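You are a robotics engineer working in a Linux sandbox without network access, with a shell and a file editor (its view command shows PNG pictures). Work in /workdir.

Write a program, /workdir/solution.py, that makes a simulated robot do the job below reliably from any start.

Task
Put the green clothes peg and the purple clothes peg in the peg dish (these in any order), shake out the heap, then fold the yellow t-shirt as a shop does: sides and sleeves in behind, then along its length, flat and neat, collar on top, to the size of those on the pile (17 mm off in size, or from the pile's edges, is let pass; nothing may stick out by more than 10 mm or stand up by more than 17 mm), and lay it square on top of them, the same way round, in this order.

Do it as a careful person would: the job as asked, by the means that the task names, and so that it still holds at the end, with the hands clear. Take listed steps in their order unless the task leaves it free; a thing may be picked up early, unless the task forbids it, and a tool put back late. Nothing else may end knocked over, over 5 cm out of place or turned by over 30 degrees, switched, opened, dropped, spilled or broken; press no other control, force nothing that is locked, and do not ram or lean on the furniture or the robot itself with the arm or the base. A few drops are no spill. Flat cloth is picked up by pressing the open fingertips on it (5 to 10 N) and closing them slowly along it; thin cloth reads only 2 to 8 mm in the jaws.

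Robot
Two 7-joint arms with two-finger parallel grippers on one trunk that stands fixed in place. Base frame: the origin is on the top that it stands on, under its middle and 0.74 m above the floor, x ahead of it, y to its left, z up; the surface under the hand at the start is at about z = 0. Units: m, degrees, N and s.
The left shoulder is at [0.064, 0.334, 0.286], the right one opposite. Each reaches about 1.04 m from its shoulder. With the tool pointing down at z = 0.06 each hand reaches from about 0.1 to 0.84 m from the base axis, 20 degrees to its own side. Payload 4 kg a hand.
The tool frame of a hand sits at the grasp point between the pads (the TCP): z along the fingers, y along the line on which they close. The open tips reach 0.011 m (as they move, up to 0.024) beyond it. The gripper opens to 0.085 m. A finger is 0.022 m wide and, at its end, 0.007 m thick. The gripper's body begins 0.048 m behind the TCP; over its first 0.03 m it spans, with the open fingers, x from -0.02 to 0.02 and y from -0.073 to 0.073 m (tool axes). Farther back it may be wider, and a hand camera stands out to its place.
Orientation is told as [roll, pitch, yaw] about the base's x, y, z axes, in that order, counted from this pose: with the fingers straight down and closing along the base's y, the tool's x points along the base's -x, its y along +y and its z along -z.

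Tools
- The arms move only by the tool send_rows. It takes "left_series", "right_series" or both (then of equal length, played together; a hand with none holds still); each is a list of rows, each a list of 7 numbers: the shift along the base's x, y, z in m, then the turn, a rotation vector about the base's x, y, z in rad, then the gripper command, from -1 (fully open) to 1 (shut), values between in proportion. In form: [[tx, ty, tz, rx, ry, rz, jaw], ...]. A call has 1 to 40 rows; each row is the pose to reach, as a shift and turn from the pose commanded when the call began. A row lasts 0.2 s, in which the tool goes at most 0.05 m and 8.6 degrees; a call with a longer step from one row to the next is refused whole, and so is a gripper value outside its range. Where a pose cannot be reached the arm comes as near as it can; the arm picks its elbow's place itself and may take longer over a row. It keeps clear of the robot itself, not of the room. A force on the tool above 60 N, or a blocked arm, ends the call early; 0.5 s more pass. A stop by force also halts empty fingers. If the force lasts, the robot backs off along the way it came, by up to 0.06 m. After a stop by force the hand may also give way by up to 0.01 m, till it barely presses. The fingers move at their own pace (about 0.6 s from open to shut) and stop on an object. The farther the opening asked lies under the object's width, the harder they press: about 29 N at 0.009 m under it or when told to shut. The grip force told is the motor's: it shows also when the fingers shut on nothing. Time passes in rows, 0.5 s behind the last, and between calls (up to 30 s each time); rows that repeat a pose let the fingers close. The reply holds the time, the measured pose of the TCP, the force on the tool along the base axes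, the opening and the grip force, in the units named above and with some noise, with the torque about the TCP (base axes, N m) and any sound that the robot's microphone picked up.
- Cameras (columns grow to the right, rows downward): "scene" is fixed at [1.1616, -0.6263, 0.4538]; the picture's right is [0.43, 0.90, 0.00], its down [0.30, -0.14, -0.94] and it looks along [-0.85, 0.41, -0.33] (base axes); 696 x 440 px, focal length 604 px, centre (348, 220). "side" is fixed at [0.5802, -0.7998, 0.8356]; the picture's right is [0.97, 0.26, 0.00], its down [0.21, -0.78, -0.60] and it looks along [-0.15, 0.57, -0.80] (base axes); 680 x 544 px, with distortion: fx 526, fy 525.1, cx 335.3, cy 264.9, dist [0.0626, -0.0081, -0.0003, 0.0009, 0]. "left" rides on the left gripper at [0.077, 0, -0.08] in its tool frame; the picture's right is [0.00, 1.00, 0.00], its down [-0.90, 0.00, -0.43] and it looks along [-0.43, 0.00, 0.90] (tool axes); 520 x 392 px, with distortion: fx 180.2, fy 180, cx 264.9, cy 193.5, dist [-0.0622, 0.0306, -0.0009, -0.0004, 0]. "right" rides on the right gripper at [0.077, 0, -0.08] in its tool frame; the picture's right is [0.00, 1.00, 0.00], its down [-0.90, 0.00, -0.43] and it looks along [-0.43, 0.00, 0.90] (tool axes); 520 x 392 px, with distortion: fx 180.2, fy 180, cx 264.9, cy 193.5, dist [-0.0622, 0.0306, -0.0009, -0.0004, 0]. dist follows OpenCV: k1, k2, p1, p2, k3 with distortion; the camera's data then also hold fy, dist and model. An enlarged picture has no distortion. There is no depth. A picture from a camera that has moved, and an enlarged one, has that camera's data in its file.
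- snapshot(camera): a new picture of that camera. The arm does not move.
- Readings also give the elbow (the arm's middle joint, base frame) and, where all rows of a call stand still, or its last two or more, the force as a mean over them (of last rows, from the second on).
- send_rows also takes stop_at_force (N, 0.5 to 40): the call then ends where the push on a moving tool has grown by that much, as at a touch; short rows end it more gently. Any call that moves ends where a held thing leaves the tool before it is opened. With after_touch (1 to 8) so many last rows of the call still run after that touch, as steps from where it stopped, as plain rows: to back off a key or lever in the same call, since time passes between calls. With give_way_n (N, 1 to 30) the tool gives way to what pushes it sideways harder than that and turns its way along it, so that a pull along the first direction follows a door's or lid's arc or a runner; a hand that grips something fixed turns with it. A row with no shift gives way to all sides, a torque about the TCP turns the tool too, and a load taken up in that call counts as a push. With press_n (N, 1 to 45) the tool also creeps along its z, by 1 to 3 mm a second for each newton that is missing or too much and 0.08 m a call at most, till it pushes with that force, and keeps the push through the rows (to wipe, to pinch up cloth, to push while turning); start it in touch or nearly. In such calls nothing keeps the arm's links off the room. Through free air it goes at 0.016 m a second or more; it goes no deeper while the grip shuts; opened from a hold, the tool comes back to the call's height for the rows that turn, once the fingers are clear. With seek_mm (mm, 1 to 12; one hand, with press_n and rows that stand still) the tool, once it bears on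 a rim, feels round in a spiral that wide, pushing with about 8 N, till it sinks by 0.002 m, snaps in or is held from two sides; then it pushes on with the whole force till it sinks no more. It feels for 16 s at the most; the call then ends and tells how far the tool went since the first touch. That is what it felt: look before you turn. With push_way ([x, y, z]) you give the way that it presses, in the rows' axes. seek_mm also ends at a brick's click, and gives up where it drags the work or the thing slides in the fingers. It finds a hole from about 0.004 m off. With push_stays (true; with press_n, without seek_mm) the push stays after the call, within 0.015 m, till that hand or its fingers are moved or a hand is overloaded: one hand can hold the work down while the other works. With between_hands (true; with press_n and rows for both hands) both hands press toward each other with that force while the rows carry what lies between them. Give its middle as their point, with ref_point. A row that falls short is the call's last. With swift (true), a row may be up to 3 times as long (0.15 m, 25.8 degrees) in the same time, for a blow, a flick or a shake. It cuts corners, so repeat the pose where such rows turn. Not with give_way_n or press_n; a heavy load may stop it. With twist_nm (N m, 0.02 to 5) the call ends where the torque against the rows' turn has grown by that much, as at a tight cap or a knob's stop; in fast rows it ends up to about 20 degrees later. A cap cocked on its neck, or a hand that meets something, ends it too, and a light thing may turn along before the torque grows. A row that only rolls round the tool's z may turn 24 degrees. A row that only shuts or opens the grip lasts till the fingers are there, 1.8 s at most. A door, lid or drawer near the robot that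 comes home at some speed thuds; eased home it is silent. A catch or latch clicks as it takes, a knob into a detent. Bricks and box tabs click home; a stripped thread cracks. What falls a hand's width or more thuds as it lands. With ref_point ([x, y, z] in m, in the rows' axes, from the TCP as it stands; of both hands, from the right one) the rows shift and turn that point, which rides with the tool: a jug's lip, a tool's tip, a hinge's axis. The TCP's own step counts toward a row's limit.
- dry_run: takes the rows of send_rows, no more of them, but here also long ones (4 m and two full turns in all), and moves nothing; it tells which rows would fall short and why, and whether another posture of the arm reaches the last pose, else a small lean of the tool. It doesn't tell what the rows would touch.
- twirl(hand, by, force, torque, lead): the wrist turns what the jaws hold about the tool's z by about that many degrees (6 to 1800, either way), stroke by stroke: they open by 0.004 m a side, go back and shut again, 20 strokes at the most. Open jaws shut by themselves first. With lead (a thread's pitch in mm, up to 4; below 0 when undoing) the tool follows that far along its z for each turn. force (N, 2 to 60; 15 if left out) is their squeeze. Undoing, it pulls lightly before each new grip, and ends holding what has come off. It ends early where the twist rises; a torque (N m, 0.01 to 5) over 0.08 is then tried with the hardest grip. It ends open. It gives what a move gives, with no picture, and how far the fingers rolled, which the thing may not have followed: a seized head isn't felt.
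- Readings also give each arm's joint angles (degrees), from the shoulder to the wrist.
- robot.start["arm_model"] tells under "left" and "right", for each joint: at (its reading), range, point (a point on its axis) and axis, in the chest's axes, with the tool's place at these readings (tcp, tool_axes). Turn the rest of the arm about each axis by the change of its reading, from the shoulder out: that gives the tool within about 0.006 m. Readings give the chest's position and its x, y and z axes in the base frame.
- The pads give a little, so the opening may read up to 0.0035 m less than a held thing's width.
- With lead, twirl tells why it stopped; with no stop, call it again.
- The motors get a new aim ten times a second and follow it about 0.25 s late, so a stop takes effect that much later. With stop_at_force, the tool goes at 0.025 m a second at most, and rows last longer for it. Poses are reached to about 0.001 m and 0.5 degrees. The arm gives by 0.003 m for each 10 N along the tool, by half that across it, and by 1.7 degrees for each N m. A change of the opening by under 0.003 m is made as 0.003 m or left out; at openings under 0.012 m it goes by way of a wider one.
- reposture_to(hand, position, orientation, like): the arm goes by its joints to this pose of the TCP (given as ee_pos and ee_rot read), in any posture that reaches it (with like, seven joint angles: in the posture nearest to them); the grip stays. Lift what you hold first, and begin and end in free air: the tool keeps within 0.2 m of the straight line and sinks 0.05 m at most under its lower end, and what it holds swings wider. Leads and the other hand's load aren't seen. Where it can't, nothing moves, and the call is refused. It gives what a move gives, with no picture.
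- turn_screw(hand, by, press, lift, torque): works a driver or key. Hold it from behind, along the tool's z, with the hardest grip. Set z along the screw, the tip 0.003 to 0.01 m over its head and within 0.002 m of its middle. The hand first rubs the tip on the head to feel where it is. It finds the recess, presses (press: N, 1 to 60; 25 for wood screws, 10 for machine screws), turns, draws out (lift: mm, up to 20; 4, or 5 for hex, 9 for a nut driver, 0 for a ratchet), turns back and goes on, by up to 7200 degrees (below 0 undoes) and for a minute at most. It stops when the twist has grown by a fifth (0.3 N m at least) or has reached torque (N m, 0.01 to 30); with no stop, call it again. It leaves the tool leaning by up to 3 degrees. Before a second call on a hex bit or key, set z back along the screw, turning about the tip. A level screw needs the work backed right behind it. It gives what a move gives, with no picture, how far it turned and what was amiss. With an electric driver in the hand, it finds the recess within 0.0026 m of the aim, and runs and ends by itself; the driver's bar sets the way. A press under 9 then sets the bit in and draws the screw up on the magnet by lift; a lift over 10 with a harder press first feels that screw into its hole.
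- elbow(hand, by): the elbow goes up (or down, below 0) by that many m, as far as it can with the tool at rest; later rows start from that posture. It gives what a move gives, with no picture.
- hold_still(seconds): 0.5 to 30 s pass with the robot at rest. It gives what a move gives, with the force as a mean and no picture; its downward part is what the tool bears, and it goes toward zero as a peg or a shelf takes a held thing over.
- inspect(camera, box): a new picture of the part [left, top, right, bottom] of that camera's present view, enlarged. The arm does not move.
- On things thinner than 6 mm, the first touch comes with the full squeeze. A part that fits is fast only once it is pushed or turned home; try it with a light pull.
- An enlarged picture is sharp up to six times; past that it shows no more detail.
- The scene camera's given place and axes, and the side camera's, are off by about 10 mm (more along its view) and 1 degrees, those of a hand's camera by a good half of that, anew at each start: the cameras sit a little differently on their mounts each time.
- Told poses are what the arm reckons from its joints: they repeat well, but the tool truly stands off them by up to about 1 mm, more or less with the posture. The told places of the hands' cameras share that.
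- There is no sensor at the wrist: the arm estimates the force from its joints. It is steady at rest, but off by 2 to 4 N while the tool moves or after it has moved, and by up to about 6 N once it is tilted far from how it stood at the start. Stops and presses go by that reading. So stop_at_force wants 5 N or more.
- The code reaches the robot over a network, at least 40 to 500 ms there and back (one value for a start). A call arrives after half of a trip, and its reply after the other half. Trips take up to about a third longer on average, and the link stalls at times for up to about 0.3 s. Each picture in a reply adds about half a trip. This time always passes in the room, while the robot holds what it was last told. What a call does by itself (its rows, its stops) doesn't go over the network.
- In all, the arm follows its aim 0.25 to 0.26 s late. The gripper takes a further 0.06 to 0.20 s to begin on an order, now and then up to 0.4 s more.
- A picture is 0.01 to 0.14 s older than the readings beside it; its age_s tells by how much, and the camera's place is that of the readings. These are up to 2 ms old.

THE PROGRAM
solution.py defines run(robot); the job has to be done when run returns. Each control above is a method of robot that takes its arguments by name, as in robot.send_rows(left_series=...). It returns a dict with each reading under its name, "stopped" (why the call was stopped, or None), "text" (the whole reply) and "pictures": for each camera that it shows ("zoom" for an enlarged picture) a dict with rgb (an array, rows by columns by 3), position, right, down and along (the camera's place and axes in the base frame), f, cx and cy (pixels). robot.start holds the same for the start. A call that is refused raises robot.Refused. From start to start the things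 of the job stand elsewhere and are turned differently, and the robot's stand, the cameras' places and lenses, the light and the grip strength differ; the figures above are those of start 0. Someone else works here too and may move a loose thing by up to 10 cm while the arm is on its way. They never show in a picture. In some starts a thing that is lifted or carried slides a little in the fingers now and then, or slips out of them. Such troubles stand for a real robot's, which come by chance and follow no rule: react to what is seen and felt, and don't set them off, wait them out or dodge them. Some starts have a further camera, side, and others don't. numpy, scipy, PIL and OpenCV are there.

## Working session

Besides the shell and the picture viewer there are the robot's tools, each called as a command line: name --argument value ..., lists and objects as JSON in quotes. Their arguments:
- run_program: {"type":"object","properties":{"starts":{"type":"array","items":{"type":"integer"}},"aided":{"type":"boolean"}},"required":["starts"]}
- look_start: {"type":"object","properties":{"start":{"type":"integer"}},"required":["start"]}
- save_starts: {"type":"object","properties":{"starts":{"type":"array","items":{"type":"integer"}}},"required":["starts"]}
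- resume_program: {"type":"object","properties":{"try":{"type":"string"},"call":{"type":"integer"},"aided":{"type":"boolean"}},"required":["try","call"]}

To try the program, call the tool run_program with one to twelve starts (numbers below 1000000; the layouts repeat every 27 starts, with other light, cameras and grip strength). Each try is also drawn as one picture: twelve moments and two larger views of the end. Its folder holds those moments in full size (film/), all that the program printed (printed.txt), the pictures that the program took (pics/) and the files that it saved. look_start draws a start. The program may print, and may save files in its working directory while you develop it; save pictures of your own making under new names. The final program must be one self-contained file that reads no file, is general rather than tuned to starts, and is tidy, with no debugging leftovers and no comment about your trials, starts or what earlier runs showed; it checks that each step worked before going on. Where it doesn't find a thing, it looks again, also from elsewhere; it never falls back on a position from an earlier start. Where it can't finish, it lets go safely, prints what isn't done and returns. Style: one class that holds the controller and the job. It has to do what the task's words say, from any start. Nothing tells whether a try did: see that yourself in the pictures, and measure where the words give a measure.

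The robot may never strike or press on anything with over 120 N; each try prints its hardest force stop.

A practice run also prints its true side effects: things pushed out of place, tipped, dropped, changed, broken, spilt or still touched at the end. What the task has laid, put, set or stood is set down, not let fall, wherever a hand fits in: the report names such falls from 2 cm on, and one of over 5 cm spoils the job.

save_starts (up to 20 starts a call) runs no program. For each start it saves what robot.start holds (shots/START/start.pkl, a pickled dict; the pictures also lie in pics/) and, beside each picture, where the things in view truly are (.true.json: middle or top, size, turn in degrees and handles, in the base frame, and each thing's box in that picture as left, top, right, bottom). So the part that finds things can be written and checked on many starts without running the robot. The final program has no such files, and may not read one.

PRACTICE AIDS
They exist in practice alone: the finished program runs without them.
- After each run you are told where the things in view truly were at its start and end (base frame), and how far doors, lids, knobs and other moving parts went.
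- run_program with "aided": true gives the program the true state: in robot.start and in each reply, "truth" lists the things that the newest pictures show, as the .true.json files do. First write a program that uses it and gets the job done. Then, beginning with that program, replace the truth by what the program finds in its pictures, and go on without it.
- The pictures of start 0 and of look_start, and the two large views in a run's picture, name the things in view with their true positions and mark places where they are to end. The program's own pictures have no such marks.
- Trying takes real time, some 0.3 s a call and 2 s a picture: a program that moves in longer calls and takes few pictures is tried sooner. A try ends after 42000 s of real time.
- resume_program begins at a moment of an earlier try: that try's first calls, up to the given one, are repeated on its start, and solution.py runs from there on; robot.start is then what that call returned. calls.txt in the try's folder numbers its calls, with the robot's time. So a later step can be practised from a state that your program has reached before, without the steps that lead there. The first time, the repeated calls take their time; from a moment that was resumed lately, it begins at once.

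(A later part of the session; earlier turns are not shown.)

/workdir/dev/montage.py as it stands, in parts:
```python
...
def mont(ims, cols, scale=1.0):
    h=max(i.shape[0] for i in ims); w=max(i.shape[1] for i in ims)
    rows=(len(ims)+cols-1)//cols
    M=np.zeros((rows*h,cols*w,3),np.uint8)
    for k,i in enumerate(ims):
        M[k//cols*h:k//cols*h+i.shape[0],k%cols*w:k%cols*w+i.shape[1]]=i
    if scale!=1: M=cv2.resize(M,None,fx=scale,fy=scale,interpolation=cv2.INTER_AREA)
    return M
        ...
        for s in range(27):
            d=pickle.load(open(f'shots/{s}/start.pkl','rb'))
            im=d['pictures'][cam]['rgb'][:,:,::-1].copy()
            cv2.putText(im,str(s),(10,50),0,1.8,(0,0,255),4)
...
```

```bash
cd /workdir; python3 - <<'E'
import json,glob,pickle, numpy as np
for s in range(40):
    T={}
    for f in glob.glob(f'/workdir/shots/{s}/pics/*.true.json'):
        d=json.load(open(f))
        for t in d['things']:
            if 'centre' in t: T[t['name']]=t
    d=pickle.load(open(f'shots/{s}/start.pkl','rb'))
    b=T.get('laundry board',T['folded blue t-shirt']); y=T['yellow t-shirt']
    a=np.radians(b['yaw']); R=np.array([[np.cos(a),np.sin(a)],[-np.sin(a),np.cos(a)]])
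    rel=lambda t: np.round(R@(np.array(t['centre'][:2])-b['centre'][:2]),3).tolist()
    print(s,b['name'][:7],b['centre'],b['yaw'],'heap',y['centre'],rel(y),y['top_z'],y['lies_open'], len(d['pictures']), 'L',d['left_ee_pos'],'R',d['right_ee_pos'], d['pictures']['left']['f'],d['pictures']['left']['rgb'].shape, d['chest position'])
    if s<27: print('     ',[(n.replace(' t-shirt','').replace(' clothes','').replace('folded ',''),rel(t),t['yaw']-b['yaw'],t['tilt'],t['centre'][2]) for n,t in sorted(T.items()) if n not in('laundry board','yellow t-shirt')])
E
```

```text
0 laundry [0.441, -0.487, 0.006] -51.0 heap [0.709, -0.103, 0.032] [-0.13, 0.45] 0.111 0.2 4 L [0.4578, -0.0407, 0.3723] R [0.3839, -0.4953, 0.365] 180.2 (392, 520, 3) [0.0001, -0.0001, 0.2857]
      [('blue', [0.002, 0.051], 0.0, 0, 0.043), ('red', [0.006, 0.058], -1.0, 0, 0.022), ('green peg', [-0.096, -0.13], 0.0, 0, 0.021), ('peg dish', [0.056, -0.131], 0.0, 0, 0.027), ('purple peg', [-0.046, -0.13], 0.0, 0, 0.021)]
1 laundry [0.495, -0.195, 0.006] 0.0 heap [0.504, 0.26, 0.032] [0.009, 0.455] 0.111 0.21 4 L [0.4538, 0.0731, 0.3466] R [0.4694, -0.274, 0.2634] 180.2 (392, 520, 3) [-0.0002, -0.0002, 0.2857]
      [('blue', [0.002, 0.051], 1.0, 0, 0.043), ('red', [0.0, 0.059], -1.0, 0, 0.022), ('green peg', [-0.095, -0.13], 0.0, 0, 0.021), ('peg dish', [0.057, -0.13], 0.0, 0, 0.027), ('purple peg', [-0.045, -0.13], 0.0, 0, 0.021)]
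2 laundry [0.434, -0.598, 0.006] -41.0 heap [0.688, -0.235, 0.032] [-0.046, 0.441] 0.111 0.21 4 L [0.5355, -0.0908, 0.2707] R [0.2071, -0.7813, 0.2718] 180.2 (392, 520, 3) [0.0, 0.0, 0.2858]
      [('blue', [0.002, 0.052], 0.0, 0, 0.043), ('red', [-0.002, 0.062], -1.0, 0, 0.022), ('green peg', [-0.096, -0.129], 0.0, 0, 0.021), ('peg dish', [0.056, -0.13], 0.0, 0, 0.027), ('purple peg', [-0.046, -0.13], 0.0, 0, 0.021)]
3 laundry [0.547, -0.165, 0.006] 22.0 heap [0.557, 0.213, 0.032] [0.151, 0.347] 0.111 0.21 4 L [0.3669, 0.0832, 0.3515] R [0.4936, -0.2279, 0.2732] 180.2 (392, 520, 3) [-0.0001, 0.0, 0.2858]
      [('blue', [0.003, 0.052], 0.0, 0, 0.043), ('red', [0.002, 0.058], -1.0, 0, 0.022), ('green peg', [-0.096, -0.129], 0.0, 0, 0.021), ('peg dish', [0.056, -0.131], 0.0, 0, 0.027), ('purple peg', [-0.046, -0.129], 0.0, 0, 0.021)]
4 laundry [0.528, 0.339, 0.006] 44.0 heap [0.213, 0.629, 0.032] [-0.025, 0.427] 0.111 0.21 4 L [0.4177, 0.4674, 0.2722] R [0.3745, 0.0384, 0.2862] 180.2 (392, 520, 3) [0.0001, 0.0002, 0.2858]
      [('blue', [0.003, 0.052], 1.0, 0, 0.043), ('red', [0.001, 0.059], 0.0, 0, 0.022), ('green peg', [-0.094, -0.13], 0.0, 0, 0.021), ('peg dish', [0.037, -0.155], -181.0, 0, 0.027), ('purple peg', [-0.044, -0.13], 0.0, 0, 0.021)]
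5 folded  [0.626, 0.308, 0.043] 42.0 heap [0.25, 0.512, 0.032] [-0.143, 0.403] 0.111 0.21 4 L [0.4792, 0.5335, 0.3243] R [0.5207, -0.4497, 0.3147] 180.2 (392, 520, 3) [0.0001, 0.0002, 0.2858]
      [('blue', [0.0, 0.0], 0.0, 0, 0.043), ('red', [0.002, 0.008], -2.0, 0, 0.022), ('green peg', [-0.101, -0.179], -1.0, 0, 0.021), ('purple peg', [-0.051, -0.18], -1.0, 0, 0.021)]
6 laundry [0.436, -0.188, 0.006] 1.0 heap [0.431, 0.216, 0.032] [0.002, 0.404] 0.111 0.21 4 L [0.5365, 0.0817, 0.3198] R [0.4816, -0.3448, 0.2819] 180.2 (392, 520, 3) [0.0, -0.0, 0.2858]
      [('blue', [0.002, 0.052], 1.0, 0, 0.043), ('red', [0.0, 0.06], -1.0, 0, 0.022), ('green peg', [-0.095, -0.129], 0.0, 0, 0.021), ('peg dish', [0.034, -0.156], -9.0, 0, 0.027), ('purple peg', [-0.045, -0.129], 0.0, 0, 0.021)]
7 laundry [0.411, -0.188, 0.006] -4.0 heap [0.302, 0.253, 0.032] [-0.139, 0.432] 0.111 0.21 4 L [0.4461, 0.1101, 0.3067] R [0.375, -0.2664, 0.3459] 180.2 (392, 520, 3) [-0.0002, 0.0001, 0.286]
      [('blue', [0.002, 0.051], 0.0, 0, 0.043), ('red', [0.005, 0.058], -1.0, 0, 0.022), ('green peg', [-0.116, -0.141], 146.0, 90, 0.018), ('peg dish', [0.056, -0.13], 0.0, 0, 0.027), ('purple peg', [-0.046, -0.13], 0.0, 0, 0.021)]
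8 laundry [0.602, 0.436, 0.006] 37.0 heap [0.251, 0.692, 0.032] [-0.126, 0.416] 0.111 0.21 4 L [0.4043, 0.4283, 0.2987] R [0.3709, 0.0629, 0.2936] 180.2 (392, 520, 3) [0.0001, 0.0, 0.2859]
      [('blue', [0.003, 0.052], 0.0, 0, 0.043), ('red', [0.008, 0.059], -1.0, 0, 0.022), ('green peg', [-0.095, -0.13], 0.0, 0, 0.021), ('peg dish', [0.05, -0.142], -175.0, 0, 0.027), ('purple peg', [-0.045, -0.13], 0.0, 0, 0.021)]
9 laundry [0.487, -0.171, 0.006] 1.0 heap [0.475, 0.26, 0.032] [-0.004, 0.431] 0.111 0.21 4 L [0.4524, 0.0824, 0.3508] R [0.4508, -0.3037, 0.2933] 180.2 (392, 520, 3) [-0.0001, 0.0001, 0.2858]
      [('blue', [0.002, 0.052], 1.0, 0, 0.043), ('red', [0.0, 0.06], -1.0, 0, 0.022), ('green peg', [-0.095, -0.129], 0.0, 0, 0.021), ('peg dish', [0.057, -0.13], 0.0, 0, 0.027), ('purple peg', [-0.045, -0.129], 0.0, 0, 0.021)]
10 laundry [0.582, -0.179, 0.006] 1.0 heap [0.54, 0.216, 0.032] [-0.035, 0.396] 0.111 0.21 4 L [0.359, 0.1126, 0.3558] R [0.3958, -0.2336, 0.3667] 180.2 (392, 520, 3) [-0.0, 0.0001, 0.2857]
      [('blue', [0.002, 0.052], 1.0, 0, 0.043), ('red', [-0.001, 0.061], 0.0, 0, 0.022), ('green peg', [-0.108, -0.141], 124.0, 90, 0.018), ('peg dish', [0.058, -0.129], 0.0, 0, 0.027), ('purple peg', [-0.044, -0.13], 0.0, 0, 0.021)]
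11 laundry [0.514, -0.202, 0.006] -5.0 heap [0.402, 0.225, 0.032] [-0.149, 0.416] 0.111 0.2 4 L [0.4528, 0.08, 0.3602] R [0.4019, -0.2231, 0.3675] 180.2 (392, 520, 3) [0.0001, -0.0, 0.2859]
      [('blue', [0.002, 0.051], 1.0, 0, 0.043), ('red', [0.004, 0.059], 0.0, 0, 0.022), ('green peg', [-0.104, -0.119], -138.0, 90, 0.018), ('peg dish', [0.058, -0.129], 0.0, 0, 0.027), ('purple peg', [-0.044, -0.13], 0.0, 0, 0.021)]
12 laundry [0.561, -0.188, 0.006] -2.0 heap [0.565, 0.242, 0.032] [-0.011, 0.43] 0.111 0.21 4 L [0.4319, 0.1556, 0.311] R [0.4796, -0.256, 0.276] 180.2 (392, 520, 3) [0.0, -0.0, 0.2857]
      [('blue', [0.002, 0.052], 1.0, 0, 0.043), ('red', [0.003, 0.059], -1.0, 0, 0.022), ('green peg', [-0.113, -0.117], -150.0, 90, 0.018), ('peg dish', [0.048, -0.138], 0.0, 0, 0.027), ('purple peg', [-0.046, -0.13], 0.0, 0, 0.021)]Traceback (most recent call last):
  File "<stdin>", line 9, in <module>
KeyError: 'folded blue t-shirt'
```

```bash
cd /workdir; python3 - <<'E'
import json,glob,pickle, numpy as np
for s in range(13,40):
    T={}
    for f in glob.glob(f'/workdir/shots/{s}/pics/*.true.json'):
        d=json.load(open(f))
        for t in d['things']:
            if 'centre' in t: T[t['name']]=t
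    d=pickle.load(open(f'shots/{s}/start.pkl','rb'))
    b=T.get('laundry board') or T.get('folded blue t-shirt'); y=T['yellow t-shirt']
    a=np.radians(b['yaw']); R=np.array([[np.cos(a),np.sin(a)],[-np.sin(a),np.cos(a)]])
    rel=lambda t: np.round(R@(np.array(t['centre'][:2])-b['centre'][:2]),3).tolist()
    print(s,b['name'][:7],b['centre'][:2],b['yaw'],'heap',y['centre'][:2],rel(y),y['top_z'],y['lies_open'], len(d['pictures']), 'L',d['left_ee_pos'],'R',d['right_ee_pos'], d['pictures']['left']['f'])
    if s<27: print('     ',[(n.replace(' t-shirt','').replace(' clothes','').replace('folded ',''),rel(t),t['yaw']-b['yaw'],t['tilt']) for n,t in sorted(T.items()) if n not in('laundry board','yellow t-shirt')])
E
```

```text
Traceback (most recent call last):
  File "<stdin>", line 10, in <module>
TypeError: 'NoneType' object is not subscriptable
```

```bash
cd /workdir; cat shots/13/pics/*.true.json | head -c 2500; echo; python3 - <<'E'
import json,glob,pickle, numpy as np
for s in range(13,40):
    T={}
    for f in glob.glob(f'/workdir/shots/{s}/pics/*.true.json'):
        d=json.load(open(f))
        for t in d['things']:
            if 'centre' in t: T[t['name']]=t
    d=pickle.load(open(f'shots/{s}/start.pkl','rb'))
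    b=T.get('laundry board') or T.get('folded blue t-shirt') or T.get('folded red t-shirt'); y=T.get('yellow t-shirt')
    if b is None or y is None: print(s,T.keys()); continue
    a=np.radians(b['yaw']); R=np.array([[np.cos(a),np.sin(a)],[-np.sin(a),np.cos(a)]])
    rel=lambda t: np.round(R@(np.array(t['centre'][:2])-b['centre'][:2]),3).tolist()
    print(s,b['name'][:7],b['centre'][:2],b['yaw'],'heap',y['centre'][:2],rel(y),y['top_z'],y['lies_open'], len(d['pictures']), 'L',d['left_ee_pos'],'R',d['right_ee_pos'], d['pictures']['left']['f'])
    if s<27: print('     ',[(n.replace(' t-shirt','').replace(' clothes','').replace('folded ',''),rel(t),t['yaw']-b['yaw'],t['tilt']) for n,t in sorted(T.items()) if n not in('laundry board','yellow t-shirt')])
E
```

```text
{"time_s": 0.0, "things": [{"name": "green clothes peg", "centre": [0.606, -0.342, 0.018], "size": [0.012, 0.072, 0.018], "yaw": 154.0, "tilt": 90, "foot_top_z": [0.012, 0.024], "box": [49, 213, 78, 233]}, {"name": "peg dish", "top": [0.77, -0.314, 0.016], "size": [0.1, 0.07], "yaw": -179.0}, {"name": "purple clothes peg", "centre": [0.688, -0.342, 0.018], "size": [0.012, 0.072, 0.018], "yaw": 152.0, "tilt": 90, "foot_top_z": [0.012, 0.024], "box": [61, 244, 95, 254]}, {"name": "yellow t-shirt", "centre": [0.663, 0.222, 0.032], "corners": [[0.633, 0.113, 0.004], [0.77, 0.291, 0.008], [0.688, 0.328, 0.002], [0.579, 0.133, 0.003]], "top_z": 0.111, "own_corners": [[0.683, 0.145, 0.001], [0.661, 0.215, 0.001], [0.751, 0.289, 0.001], [0.598, 0.153, 0.001]], "lies_open": 0.21, "neck": [0.67, 0.309, 0.005], "box": [251, 210, 335, 277]}]}{"time_s": 0.0, "things": [{"name": "green clothes peg", "centre": [0.606, -0.342, 0.018], "size": [0.012, 0.072, 0.018], "yaw": 154.0, "tilt": 90, "foot_top_z": [0.012, 0.024], "box":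 [385, 242, 417, 260]}, {"name": "peg dish", "top": [0.77, -0.314, 0.016], "size": [0.1, 0.07], "yaw": -179.0}, {"name": "purple clothes peg", "centre": [0.688, -0.342, 0.018], "size": [0.012, 0.072, 0.018], "yaw": 152.0, "tilt": 90, "foot_top_z": [0.012, 0.024]}, {"name": "yellow t-shirt", "centre": [0.663, 0.222, 0.032], "corners": [[0.633, 0.113, 0.004], [0.77, 0.291, 0.008], [0.688, 0.328, 0.002], [0.579, 0.133, 0.003]], "top_z": 0.111, "own_corners": [[0.683, 0.145, 0.001], [0.661, 0.215, 0.001], [0.751, 0.289, 0.001], [0.598, 0.153, 0.001]], "lies_open": 0.21, "neck": [0.67, 0.309, 0.005], "box": [579, 244, 719, 330]}]}{"time_s": 0.0, "things": [{"name": "green clothes peg", "centre": [0.606, -0.342, 0.018], "size": [0.012, 0.072, 0.018], "yaw": 154.0, "tilt": 90, "foot_top_z": [0.012, 0.024], "box": [275, 279, 309, 302]}, {"name": "peg dish", "top": [0.77, -0.314, 0.016], "size": [0.1, 0.07], "yaw": -179.0}, {"name": "purple clothes peg", "centre": [0.688, -0.342, 0.018], "size": [0.012, 0.072, 0.018], "yaw": 152.0, "tilt": 90, "foot_top_z": [0.012, 0.024], "box": [278, 307, 318, 324]}, {"name": "yellow t-shirt", "centre": [0.663, 0.222, 0.032], "corners": [[0.633, 0.113, 0.004], [0.77, 0.291, 0.008], [0.688, 0.328, 0.002], [0.579, 0.133, 0.003]], "top_z": 0.111, "own_corners": [[0.683, 0.145, 0.001], [0.661, 0.215, 0.001], [0.751, 0.289, 0.001], [0.598, 0.153, 0.001]], "lies_open": 0.21, "neck": [0.67, 0.309, 0.005], "box": [513, 220, 642, 30
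13 dict_keys(['green clothes peg', 'purple clothes peg', 'yellow t-shirt'])
14 laundry [0.652, 0.254] 54.0 heap [0.317, 0.525] [0.022, 0.43] 0.111 0.21 4 L [0.4355, 0.4585, 0.2924] R [0.3984, -0.419, 0.3626] 180.2
      [('blue', [0.002, 0.051], 0.0, 0), ('red', [-0.005, 0.061], -1.0, 0), ('green peg', [-0.096, -0.13], 0.0, 0), ('purple peg', [-0.046, -0.13], 0.0, 0)]
15 laundry [0.422, -0.563] -47.0 heap [0.71, -0.236] [-0.043, 0.434] 0.111 0.21 4 L [0.458, -0.0458, 0.372] R [0.2075, -0.7818, 0.2957] 180.2
      [('blue', [0.002, 0.051], 1.0, 0), ('green peg', [-0.094, -0.131], 0.0, 0), ('peg dish', [0.058, -0.13], 0.0, 0), ('purple peg', [-0.044, -0.131], 0.0, 0)]
16 dict_keys(['green clothes peg', 'purple clothes peg', 'yellow t-shirt', 'peg dish'])
17 laundry [0.597, -0.18] 3.0 heap [0.577, 0.26] [0.003, 0.44] 0.111 0.21 4 L [0.4517, 0.0872, 0.3002] R [0.4913, -0.3482, 0.2716] 180.2
      [('blue', [0.002, 0.052], 1.0, 0), ('red', [-0.002, 0.061], -1.0, 0), ('green peg', [-0.095, -0.13], 0.0, 0), ('peg dish', [0.057, -0.13], 0.0, 0), ('purple peg', [-0.045, -0.13], 0.0, 0)]
18 laundry [0.567, -0.188] -1.0 heap [0.516, 0.234] [-0.058, 0.421] 0.111 0.2 4 L [0.4313, 0.1593, 0.3311] R [0.4381, -0.3222, 0.2849] 180.2
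      [('blue', [0.002, 0.052], 1.0, 0), ('red', [0.002, 0.059], -1.0, 0), ('green peg', [-0.101, -0.139], 52.0, 90), ('peg dish', [0.057, -0.13], 0.0, 0), ('purple peg', [-0.045, -0.13], 0.0, 0)]
19 laundry [0.258, -0.577] -55.0 heap [0.577, -0.284] [-0.057, 0.429] 0.111 0.2 4 L [0.5405, -0.0517, 0.2987] R [0.0645, -0.8006, 0.2765] 180.2
      [('blue', [0.003, 0.052], 0.0, 0), ('red', [0.007, 0.059], -1.0, 0), ('green peg', [-0.096, -0.13], 0.0, 0), ('peg dish', [0.057, -0.13], 0.0, 0), ('purple peg', [-0.032, -0.126], 153.0, 90)]
20 laundry [0.243, -0.566] -36.0 heap [0.544, -0.288] [0.08, 0.402] 0.111 0.21 4 L [0.5436, -0.009, 0.2961] R [0.4296, -0.4574, 0.2771] 180.2
      [('blue', [0.002, 0.052], 1.0, 0), ('red', [-0.005, 0.062], -1.0, 0), ('green peg', [-0.073, -0.147], -30.0, 90), ('peg dish', [0.056, -0.13], 0.0, 0), ('purple peg', [-0.023, -0.119], 165.0, 90)]
21 laundry [0.396, -0.178] 8.0 heap [0.296, 0.229] [-0.042, 0.417] 0.111 0.21 4 L [0.4548, 0.0679, 0.3632] R [0.3784, -0.2613, 0.3454] 180.2
      [('blue', [0.002, 0.051], 1.0, 0), ('red', [-0.005, 0.061], -1.0, 0), ('green peg', [-0.095, -0.13], 0.0, 0), ('peg dish', [0.057, -0.13], 0.0, 0), ('purple peg', [-0.045, -0.13], 0.0, 0)]
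22 laundry [0.603, -0.197] -2.0 heap [0.541, 0.247] [-0.077, 0.442] 0.111 0.21 4 L [0.4389, 0.1393, 0.2797] R [0.4683, -0.275, 0.2689] 180.2
      [('blue', [0.002, 0.052], 1.0, 0), ('red', [0.002, 0.059], -1.0, 0), ('green peg', [-0.103, -0.117], 58.0, 90), ('peg dish', [0.058, -0.129], 0.0, 0), ('purple peg', [-0.045, -0.13], 0.0, 0)]
23 laundry [0.474, -0.177] 0.0 heap [0.428, 0.243] [-0.046, 0.42] 0.111 0.21 4 L [0.4386, 0.137, 0.3133] R [0.4833, -0.2494, 0.3172] 180.2
      [('blue', [0.002, 0.051], 0.0, 0), ('red', [0.001, 0.059], -1.0, 0), ('green peg', [-0.096, -0.13], 0.0, 0), ('peg dish', [0.056, -0.13], 0.0, 0), ('purple peg', [-0.046, -0.13], 0.0, 0)]
24 laundry [0.672, 0.273] 44.0 heap [0.313, 0.542] [-0.071, 0.443] 0.111 0.21 4 L [0.4279, 0.4564, 0.3367] R [0.5198, -0.45, 0.2657] 180.2
      [('blue', [0.001, 0.052], 1.0, 0), ('red', [-0.0, 0.059], 0.0, 0), ('green peg', [-0.095, -0.131], 0.0, 0), ('purple peg', [-0.051, -0.149], -200.0, 90)]
25 laundry [0.492, -0.203] -5.0 heap [0.438, 0.216] [-0.09, 0.413] 0.111 0.21 4 L [0.4396, 0.1338, 0.3468] R [0.4018, -0.2239, 0.3537] 180.2
      [('blue', [0.004, 0.052], 0.0, 0), ('red', [0.006, 0.059], -1.0, 0), ('green peg', [-0.095, -0.129], 0.0, 0), ('peg dish', [0.057, -0.131], 0.0, 0), ('purple peg', [-0.046, -0.129], 0.0, 0)]
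26 laundry [0.39, -0.177] -11.0 heap [0.297, 0.238] [-0.17, 0.39] 0.111 0.21 4 L [0.4414, 0.1294, 0.3406] R [0.3554, -0.2915, 0.3481] 180.2
      [('blue', [0.002, 0.051], 1.0, 0), ('red', [0.007, 0.059], -1.0, 0), ('green peg', [-0.113, -0.143], 144.0, 90), ('peg dish', [0.058, -0.129], 0.0, 0), ('purple peg', [-0.044, -0.13], 0.0, 0)]
27 dict_keys(['green clothes peg', 'purple clothes peg', 'yellow t-shirt', 'peg dish'])
28 laundry [0.495, -0.195] 0.0 heap [0.504, 0.26] [0.009, 0.455] 0.111 0.21 4 L [0.4462, 0.1137, 0.2737] R [0.4483, -0.3075, 0.3189] 180.2
29 laundry [0.434, -0.598] -41.0 heap [0.688, -0.235] [-0.046, 0.441] 0.111 0.21 4 L [0.5375, -0.0788, 0.2928] R [0.2071, -0.7817, 0.2783] 180.2
30 laundry [0.547, -0.165] 22.0 heap [0.557, 0.213] [0.151, 0.347] 0.111 0.21 4 L [0.4511, 0.0883, 0.2707] R [0.4772, -0.2601, 0.3413] 180.2
31 laundry [0.528, 0.339] 44.0 heap [0.213, 0.629] [-0.025, 0.427] 0.111 0.21 4 L [0.3614, 0.4923, 0.3677] R [0.3755, 0.0265, 0.3522] 180.2
32 dict_keys(['green clothes peg', 'purple clothes peg', 'yellow t-shirt'])
33 laundry [0.436, -0.188] 1.0 heap [0.431, 0.216] [0.002, 0.404] 0.111 0.21 4 L [0.363, 0.099, 0.3467] R [0.4676, -0.2771, 0.3403] 180.2
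34 laundry [0.411, -0.188] -5.0 heap [0.302, 0.253] [-0.147, 0.43] 0.111 0.21 4 L [0.4525, 0.0819, 0.3178] R [0.4613, -0.2879, 0.3005] 180.2
35 laundry [0.602, 0.436] 37.0 heap [0.251, 0.692] [-0.126, 0.416] 0.111 0.21 4 L [0.4246, 0.5564, 0.2921] R [0.3709, 0.0638, 0.3333] 180.2
36 laundry [0.487, -0.171] 1.0 heap [0.475, 0.26] [-0.004, 0.431] 0.111 0.21 4 L [0.4521, 0.0844, 0.3314] R [0.4472, -0.3087, 0.3255] 180.2
37 laundry [0.582, -0.179] 1.0 heap [0.54, 0.216] [-0.035, 0.396] 0.111 0.21 4 L [0.4432, 0.1215, 0.3127] R [0.4579, -0.2927, 0.3207] 180.2
38 laundry [0.514, -0.202] -5.0 heap [0.402, 0.225] [-0.149, 0.416] 0.111 0.2 4 L [0.3639, 0.0958, 0.3414] R [0.4454, -0.3113, 0.2717] 180.2
39 laundry [0.561, -0.188] -2.0 heap [0.565, 0.242] [-0.011, 0.43] 0.111 0.21 4 L [0.4356, 0.1464, 0.3311] R [0.4756, -0.2643, 0.3447] 180.2
```

```bash
cd /workdir; cat > dev/geo.py <<'E'
import numpy as np, cv2
def project(pic,P):
    P=np.asarray(P,float); d=P-np.asarray(pic['position'])
    z=d@np.asarray(pic['along']); zz=np.where(z>1e-3,z,1e-3)
    x=d@np.asarray(pic['right'])/zz; y=d@np.asarray(pic['down'])/zz
    r2=x*x+y*y
    ok=(z>1e-3)&(r2<4)
    if pic.get('dist') is not None:
        k1,k2,p1,p2,k3=pic['dist']
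        k=1+k1*r2+k2*r2**2+k3*r2**3
        x,y=x*k+2*p1*x*y+p2*(r2+2*x*x), y*k+p1*(r2+2*y*y)+2*p2*x*y
    u=pic['f']*x+pic['cx']; v=pic.get('fy',pic['f'])*y+pic['cy']
    return np.where(ok,u,-1e4),np.where(ok,v,-1e4)
def topview(pic,x0,x1,y0,y1,res,z=0):
    xs=np.arange(x1,x0,-res); ys=np.arange(y1,y0,-res)
    X,Y=np.meshgrid(xs,ys,indexing='ij')
    u,v=project(pic,np.stack([X,Y,np.full_like(X,z)],-1))
    return cv2.remap(pic['rgb'],u.astype('f4'),v.astype('f4'),cv2.INTER_LINEAR)
E
cat > dev/tops.py <<'E'
import pickle,sys; sys.path.insert(0,'dev')
from geo import *; from montage import mont
ims=[]
for s in range(27):
    d=pickle.load(open(f'shots/{s}/start.pkl','rb'))
    res=0.005
    a=topview(d['pictures']['side'],-0.3,1.1,-1,1,res); b=topview(d['pictures']['scene'],-0.3,1.1,-1,1,res)
    m=a.sum(2)==0; a[m]=b[m]
    a=a[:,:,::-1].copy()
    px=lambda x,y:(int((1-y)/res),int((1.1-x)/res))
    for y in(-.33,.33): cv2.circle(a,px(.06,y),10,(0,0,255),2)
    cv2.circle(a,px(0,0),6,(0,0,255),2)
    for x in np.arange(0,1.1,.2):
        for y in np.arange(-1,1,.2): cv2.circle(a,px(x,y),1,(0,255,0),-1)
    cv2.putText(a,str(s),(10,30),0,1,(0,0,255),2)
    ims.append(a)
cv2.imwrite('view/tops.png',mont(ims,5))
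E
python3 dev/tops.py
```

```text
(no output)
```

View /workdir/view/tops.png

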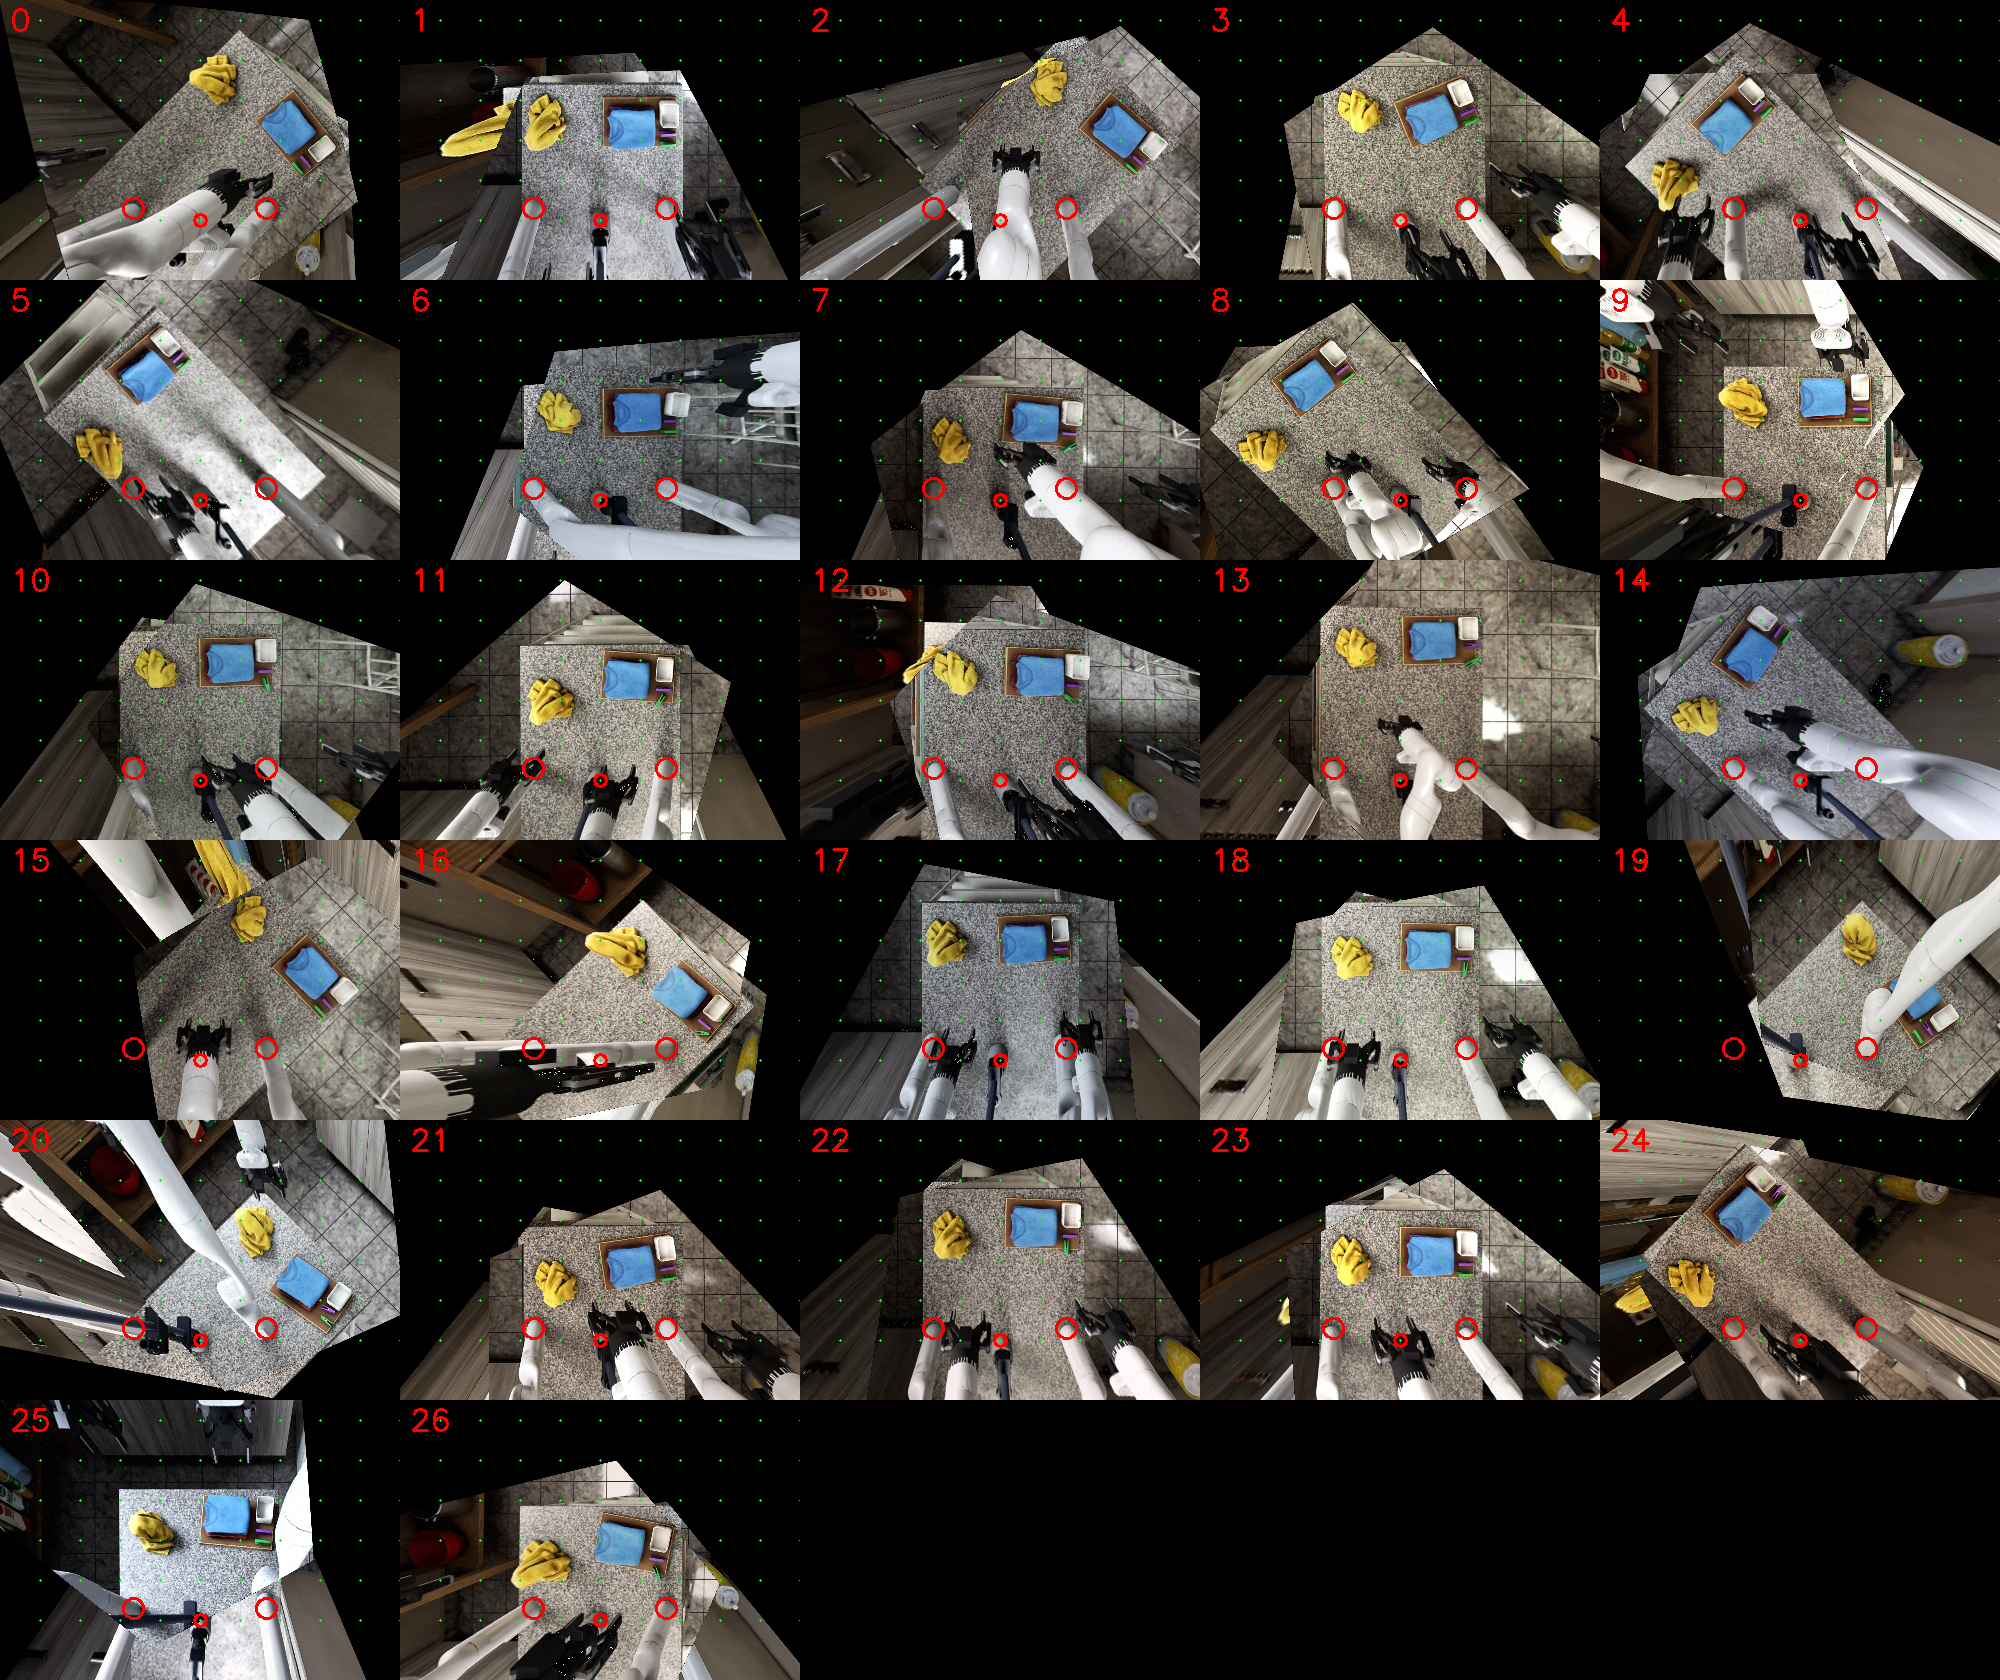

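```bash
cd /workdir; cat > dev/base.py <<'E'
import numpy as np, cv2, time, pickle
from scipy.spatial.transform import Rotation as Rot
R0=Rot.from_matrix(np.diag([-1.,1,-1]))
def rpy(r,p,y): return Rot.from_euler('xyz',[r,p,y],degrees=True)
class Base:
    def __init__(s,robot):
        s.robot=robot; s.last=robot.start; s.jaw={}
        s.pos={}; s.rot={}
        for h in('left','right'):
            s.sync(h); g=s.last[h+'_finger_gap']; s.jaw[h]=1.0 if g<0.02 else 1-2*g/0.085
            s.jaw[h]=float(np.clip(s.jaw[h],-1,1))
        s.t0=time.time()
    def sync(s,h):
        s.pos[h]=np.array(s.last[h+'_ee_pos'],float); s.rot[h]=rpy(*s.last[h+'_ee_rot'])
    def truth(s,name,r=None):
        t=(r or s.last).get('truth')
        if isinstance(t,dict): t=t.get('things')
        for x in t or []:
            if x['name']==name and 'centre' in x: return x
    def play(s,paths,**kw):
        n=max(len(p) for p in paths.values())
        for a in range(0,n,40):
            args={}
            for h,p in paths.items():
                p=(p+[p[-1]]*(n-len(p)))[a:a+40]
                args[h+'_series']=[[*map(float,q-s.pos[h]),*map(float,(R*s.rot[h].inv()).as_rotvec()),float(j)] for q,R,j in p]
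                args[h+'_end']=p[-1]
            ends={h:args.pop(h+'_end') for h in paths}
            s.last=r=s.robot.send_rows(**args,**kw)
            for h,(q,R,j) in ends.items():
                s.jaw[h]=j
                if r['stopped'] or 'press_n' in kw or np.linalg.norm(q-r[h+'_ee_pos'])>0.008: s.sync(h)
                else: s.pos[h]=np.array(q,float); s.rot[h]=R
            print(f"[{time.time()-s.t0:.0f}s t={r['time']}]",*[f"{h} {r[h+'_ee_pos']} {r[h+'_ee_rot']} F{r[h+'_wrist_force']} gap {r[h+'_finger_gap']} gf {r[h+'_grasp_force']}" for h in paths],r['stopped'] or '',flush=True)
            if r['stopped']: break
        return r
    def line(s,h,p=None,R=None,jaw=None,step=0.045,n=None,frm=None):
        p0,Ra,j0=frm or (s.pos[h],s.rot[h],s.jaw[h])
        p=p0 if p is None else np.array(p,float); R=Ra if R is None else R; j=j0 if jaw is None else jaw
        rv=(R*Ra.inv()).as_rotvec()
        n=n or max(1,int(np.ceil(max(np.linalg.norm(p-p0)/step,np.degrees(np.linalg.norm(rv))/8))))
        return [(p0+(p-p0)*k/n,Rot.from_rotvec(rv*k/n)*Ra,j) for k in range(1,n+1)]
    def go(s,h,p=None,R=None,jaw=None,step=0.045,hold=0,**kw):
        L=s.line(h,p,R,jaw,step); return s.play({h:L+[L[-1]]*hold},**kw)
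    def go2(s,pl,pr,Rl=None,Rr=None,jl=None,jr=None,step=0.045,hold=0,**kw):
        n=max(len(s.line('left',pl,Rl,jl,step)),len(s.line('right',pr,Rr,jr,step)))
        a=s.line('left',pl,Rl,jl,n=n); b=s.line('right',pr,Rr,jr,n=n)
        return s.play({'left':a+[a[-1]]*hold,'right':b+[b[-1]]*hold},**kw)
    def grip(s,h,j,n=1,hold=0,**kw):
        j0=s.jaw[h]
        return s.play({h:[(s.pos[h],s.rot[h],j0+(j-j0)*min(1,k/n)) for k in range(1,n+1+hold)]},**kw)
    def snap(s,c):
        r=s.robot.snapshot(camera=c); s.seen=r; return r['pictures'][c]
    def zoom(s,c,box):
        r=s.robot.inspect(camera=c,box=[int(b) for b in box]); s.seen=r; return r['pictures']['zoom']
E
cat > solution.py <<'E'
import sys, os, time
import numpy as np
E
cat dev/base.py >> solution.py
cat >> solution.py <<'E'
def run(robot):
    print(os.getcwd(), [m for m in dir(robot) if not m.startswith('_')])
    b=Base(robot)
    y=b.truth('yellow t-shirt'); print(y)
    r=b.go2([0.45,0.26,0.22],[0.45,-0.17,0.2])
    print(r['text']); print(r.keys(), r['pictures'].keys())
    z=b.zoom('left',[130,60,400,300]); print({k:(v.shape if k=='rgb' else v) for k,v in z.items()}, time.time()-b.t0)
    print(b.seen['text'])
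    z=b.zoom('right',[130,60,400,300]); print({k:(v.shape if k=='rgb' else v) for k,v in z.items()}, time.time()-b.t0)
    z=b.zoom('right',[0,0,520,392]); print({k:(v.shape if k=='rgb' else v) for k,v in z.items()}, time.time()-b.t0)
    c=np.array(y['centre'])
    b.go('left',[c[0],c[1],0.15])
    b.go('left',[c[0],c[1],0.06],step=0.02)
    b.grip('left',1,n=4,hold=2)
    b.go('left',[c[0]-0.05,c[1]-0.1,0.55],hold=3)
    b.snap('scene'); b.snap('side'); print(b.truth('yellow t-shirt',b.seen), time.time()-b.t0)
E
```

```text
(no output)
```

run_program --starts '[1]' --aided true

```text
start 1: the program ran to its end; ended at 16 s after 10 calls; force stops 0; side effects: kite tee is still touched; picture: runs/003_start1/film.png
truly, at the start (base frame, m): green clothes peg middle [0.4, -0.325, 0.021], turned 0.0 degrees; peg dish top [0.552, -0.325, 0.016], turned -180.0 degrees; purple clothes peg middle [0.45, -0.325, 0.021], turned 0.0 degrees; yellow t-shirt middle [0.504, 0.26, 0.032], its own corners (two of the hem, then the upper outer ends) [[0.48, 0.184, 0.001], [0.499, 0.255, 0.001], [0.614, 0.271, 0.001], [0.413, 0.236, 0.001]], the middle of its top edge [0.556, 0.33, 0.005], 21% lying open; folded blue t-shirt middle [0.497, -0.144, 0.043], turned 1.0 degrees; peg dish middle [0.552, -0.325, 0.027], turned 0.0 degrees; laundry board middle [0.495, -0.195, 0.006], turned 0.0 degrees; folded red t-shirt middle [0.495, -0.136, 0.022], turned -1.0 degrees
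truly, at the end (base frame, m): green clothes peg middle [0.4, -0.325, 0.021], turned 0.0 degrees; peg dish top [0.552, -0.325, 0.016], turned -180.0 degrees; purple clothes peg middle [0.45, -0.325, 0.021], turned 0.0 degrees; yellow t-shirt middle [0.461, 0.161, 0.443], its own corners (two of the hem, then the upper outer ends) [[0.446, 0.129, 0.377], [0.453, 0.166, 0.444], [0.543, 0.16, 0.366], [0.413, 0.132, 0.285]], the middle of its top edge [0.5, 0.183, 0.375], 11% lying open; folded blue t-shirt middle [0.497, -0.144, 0.043], turned 1.0 degrees; folded red t-shirt middle [0.495, -0.136, 0.022], turned -1.0 degrees; laundry board middle [0.495, -0.195, 0.006], turned 0.0 degrees; peg dish middle [0.552, -0.325, 0.027], turned 0.0 degrees

right_joint angles: [-19.8, 39.0, -68.2, 99.1, 38.7, 69.2, 121.2]
right_elbow: [0.302, -0.4269, 0.6169]
left joints allow a turn about the tool's z of: [70.0, -360.0]
right joints allow a turn about the tool's z of: [360.0, -80.0]
chest position: [-0.0002, -0.0002, 0.2857]
chest axes: [[1.0, 0.0, 0.0], [0.0, 1.0, 0.0], [0.0, 0.0, 1.0]]
dict_keys(['stopped', 'text', 'time', 'left_ee_pos', 'left_ee_rot', 'left_wrist_force', 'left_moment', 'left_finger_gap', 'left_grasp_force', 'left_joint angles', 'left_elbow', 'right_ee_pos', 'right_ee_rot', 'right_wrist_force', 'right_moment', 'right_finger_gap', 'right_grasp_force', 'right_joint angles', 'right_elbow', "left joints allow a turn about the tool's z of", "right joints allow a turn about the tool's z of", 'chest position', 'chest axes', 'truth', 'pictures']) dict_keys([])
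{'position': array([0.3722, 0.2591, 0.2997]), 'right': array([ 4.0e-04,  1.0e+00, -1.4e-03]), 'down': array([9.015e-01, 2.000e-04, 4.329e-01]), 'along': array([ 0.4329, -0.0014, -0.9015]), 'f': 284.4, 'cx': 259.5, 'cy': 217.1, 'age_s': 0.025, 'rgb': (392, 520, 3)} 10.673807621002197
1.58 times; it has an f, cx and cy of its own
{'position': array([ 0.3735, -0.1704,  0.2804]), 'right': array([-6.e-04,  1.e+00,  3.e-04]), 'down': array([9.018e-01, 4.000e-04, 4.322e-01]), 'along': array([ 4.321e-01,  6.000e-04, -9.018e-01]), 'f': 284.4, 'cx': 259.5, 'cy': 217.1, 'age_s': 0.044, 'rgb': (392, 520, 3)} 12.646835327148438
{'position': array([ 0.3735, -0.1704,  0.2804]), 'right': array([-7.e-04,  1.e+00,  3.e-04]), 'down': array([9.017e-01, 5.000e-04, 4.322e-01]), 'along': array([ 4.321e-01,  6.000e-04, -9.017e-01]), 'f': 174.5, 'cx': 263.3, 'cy': 192.7, 'age_s': 0.018, 'rgb': (392, 520, 3)} 14.524307250976562
[20s t=5.1] left [0.5038, 0.2606, 0.1503] [-0.1, -0.1, -0.1] F[0.5, -1.0, -0.1] gap 0.0851 gf 0.0 
[40s t=6.8] left [0.5035, 0.2608, 0.0606] [0.0, 0.0, -0.1] F[-0.9, -0.6, 1.7] gap 0.0851 gf 0.5 
[285s t=12.3] left [0.5039, 0.2605, 0.0607] [0.1, -0.1, 0.2] F[0.0, -0.2, 3.2] gap 0.0126 gf 29.2 
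[430s t=15.9] left [0.4565, 0.1675, 0.5208] [-0.5, -0.7, 0.2] F[-0.8, 0.2, -0.6] gap 0.0126 gf 29.1 
{'name': 'yellow t-shirt', 'centre': [0.461, 0.161, 0.442], 'corners': [[0.431, 0.081, 0.365], [0.556, 0.165, 0.369], [0.514, 0.219, 0.423], [0.399, 0.187, 0.497]], 'top_z': 0.544, 'own_corners': [[0.447, 0.129, 0.377], [0.453, 0.166, 0.444], [0.543, 0.16, 0.366], [0.411, 0.131, 0.285]], 'lies_open': 0.11, 'neck': [0.5, 0.182, 0.375]} 446.22273683547974
```

```bash
cd /workdir; ls -R runs | head -50; cat runs/003_start1/calls.txt; head -c 1500 runs/003_start1/printed.txt; ps aux | head -20
```

```text
runs:
003_start1

runs/003_start1:
calls.txt
film
film.png
pics
printed.txt
solution.py

runs/003_start1/film:
00_0s.png
01_0s.png
02_5s.png
03_5s.png
04_5s.png
05_12s.png
06_12s.png
07_16s.png
08_16s.png
09_16s.png
10_16s.png
11_16s.png

runs/003_start1/pics:
000_left.json
000_left.png
000_right.json
000_right.png
000_scene.json
000_scene.png
000_side.json
000_side.png
002_zoom.json
002_zoom.png
003_zoom.json
003_zoom.png
004_zoom.json
004_zoom.png
011_scene.json
011_scene.png
012_side.json
012_side.png
1 2.6 s send_rows
2 2.7 s inspect
3 3.0 s inspect
4 3.2 s inspect
5 5.1 s send_rows
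6 6.8 s send_rows
7 12.3 s send_rows
8 15.9 s send_rows
9 16.0 s snapshot
10 16.2 s snapshot
/workdir/runs/003_start1 ['Refused', 'start']
{'name': 'yellow t-shirt', 'centre': [0.504, 0.26, 0.032], 'corners': [[0.421, 0.183, 0.004], [0.632, 0.263, 0.008], [0.572, 0.341, 0.002], [0.386, 0.229, 0.003]], 'top_z': 0.111, 'own_corners': [[0.48, 0.184, 0.001], [0.499, 0.255, 0.001], [0.614, 0.271, 0.001], [0.413, 0.236, 0.001]], 'lies_open': 0.21, 'neck': [0.556, 0.33, 0.005]}
[9s t=2.6] left [0.4499, 0.2597, 0.2203] [0.0, -0.1, -0.1] F[0.0, -0.8, 1.8] gap 0.0851 gf 0.1 right [0.4509, -0.1712, 0.1999] [0.1, -0.1, 0.0] F[0.1, -1.2, -0.5] gap 0.0851 gf 0.1 
time: 2.6
left_ee_pos: [0.4499, 0.2597, 0.2203]
left_ee_rot: [0.0, -0.1, -0.1]
left_wrist_force: [0.0, -0.8, 1.8]
left_moment: [-0.1, -0.01, 0.07]
left_finger_gap: 0.0851
left_grasp_force: 0.1
left_joint angles: [-5.6, 18.6, -20.4, 102.5, 7.4, 60.1, 162.6]
left_elbow: [0.1911, 0.3489, 0.6849]
right_ee_pos: [0.4509, -0.1712, 0.1999]
right_ee_rot: [0.1, -0.1, 0.0]
right_wrist_force: [0.1, -1.2, -0.5]
right_moment: [0.22, 0.04, -0.01]
right_finger_gap: 0.0851
right_grasp_force: 0.1
right_joint angles: [-19.8, 39.0, -68.2, 99.1, 38.7, 69.2, 121.2]
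right_elbow: [0.302, -0.4269, 0.6169]
left joints allow a turn about the tool's z of: [70.0, -360.0]
right joints allow a turn about the tool's z of: [360.0, -80.0]
chest position: [-0.0002, -0.0002, 0.2857]
chest axes: [[1.0, 0.0, 0.0], [0.0, 1.0, 0.0], [0.0, 0.0, 1.0]]
dict_keys(['stopped', 'text', 'time', 'left_ee_pos', 'left_ee_rot', 'left_wrist_force', 'left_moment', 'left_fingUSER       PID %CPU %MEM    VSZ   RSS TTY      STAT START   TIME COMMAND
root         1  0.2  0.3  64648 12768 ?        S<Ll Dec27   0:06 /process_api --firecracker-init --addr 0.0.0.0:2024 --max-ws-buffer-size 32768 --block-local-connections --log-vsock-port 5002 --control-vsock-port 5001 --listen-vsock-port 2024 --tcp-readiness-only --auth-required
root         2  0.0  0.0      0     0 ?        S    Dec27   0:00 [kthreadd]
root         3  0.0  0.0      0     0 ?        S    Dec27   0:00 [pool_workqueue_release]
root         4  0.0  0.0      0     0 ?        I<   Dec27   0:00 [kworker/R-rcu_gp]
root         5  0.0  0.0      0     0 ?        I<   Dec27   0:00 [kworker/R-sync_wq]
root         6  0.0  0.0      0     0 ?        I<   Dec27   0:00 [kworker/R-kvfree_rcu_reclaim]
root         7  0.0  0.0      0     0 ?        I<   Dec27   0:00 [kworker/R-slub_flushwq]
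root         8  0.0  0.0      0     0 ?        I<   Dec27   0:00 [kworker/R-netns]
root        10  0.0  0.0      0     0 ?        I<   Dec27   0:00 [kworker/0:0H-kblockd]
root        11  0.0  0.0      0     0 ?        I    Dec27   0:00 [kworker/0:1-virtio_vsock]
root        13  0.0  0.0      0     0 ?        I<   Dec27   0:00 [kworker/R-mm_percpu_wq]
root        14  0.0  0.0      0     0 ?        S    Dec27   0:00 [ksoftirqd/0]
root        15  0.0  0.0      0     0 ?        I    Dec27   0:00 [rcu_preempt]
root        16  0.0  0.0      0     0 ?        S    Dec27   0:00 [rcu_exp_par_gp_kthread_worker/0]
root        17  0.0  0.0      0     0 ?        S    Dec27   0:00 [rcu_exp_gp_kthread_worker]
root        18  0.0  0.0      0     0 ?        S    Dec27   0:00 [migration/0]
root        19  0.0  0.0      0     0 ?        I<   Dec27   0:00 [kworker/R-vmap_drain]
root        20  0.0  0.0      0     0 ?        I<   Dec27   0:00 [kworker/R-vmap_drain_helpers]
root        21  0.0  0.0      0     0 ?        S    Dec27   0:00 [cpuhp/0]
```

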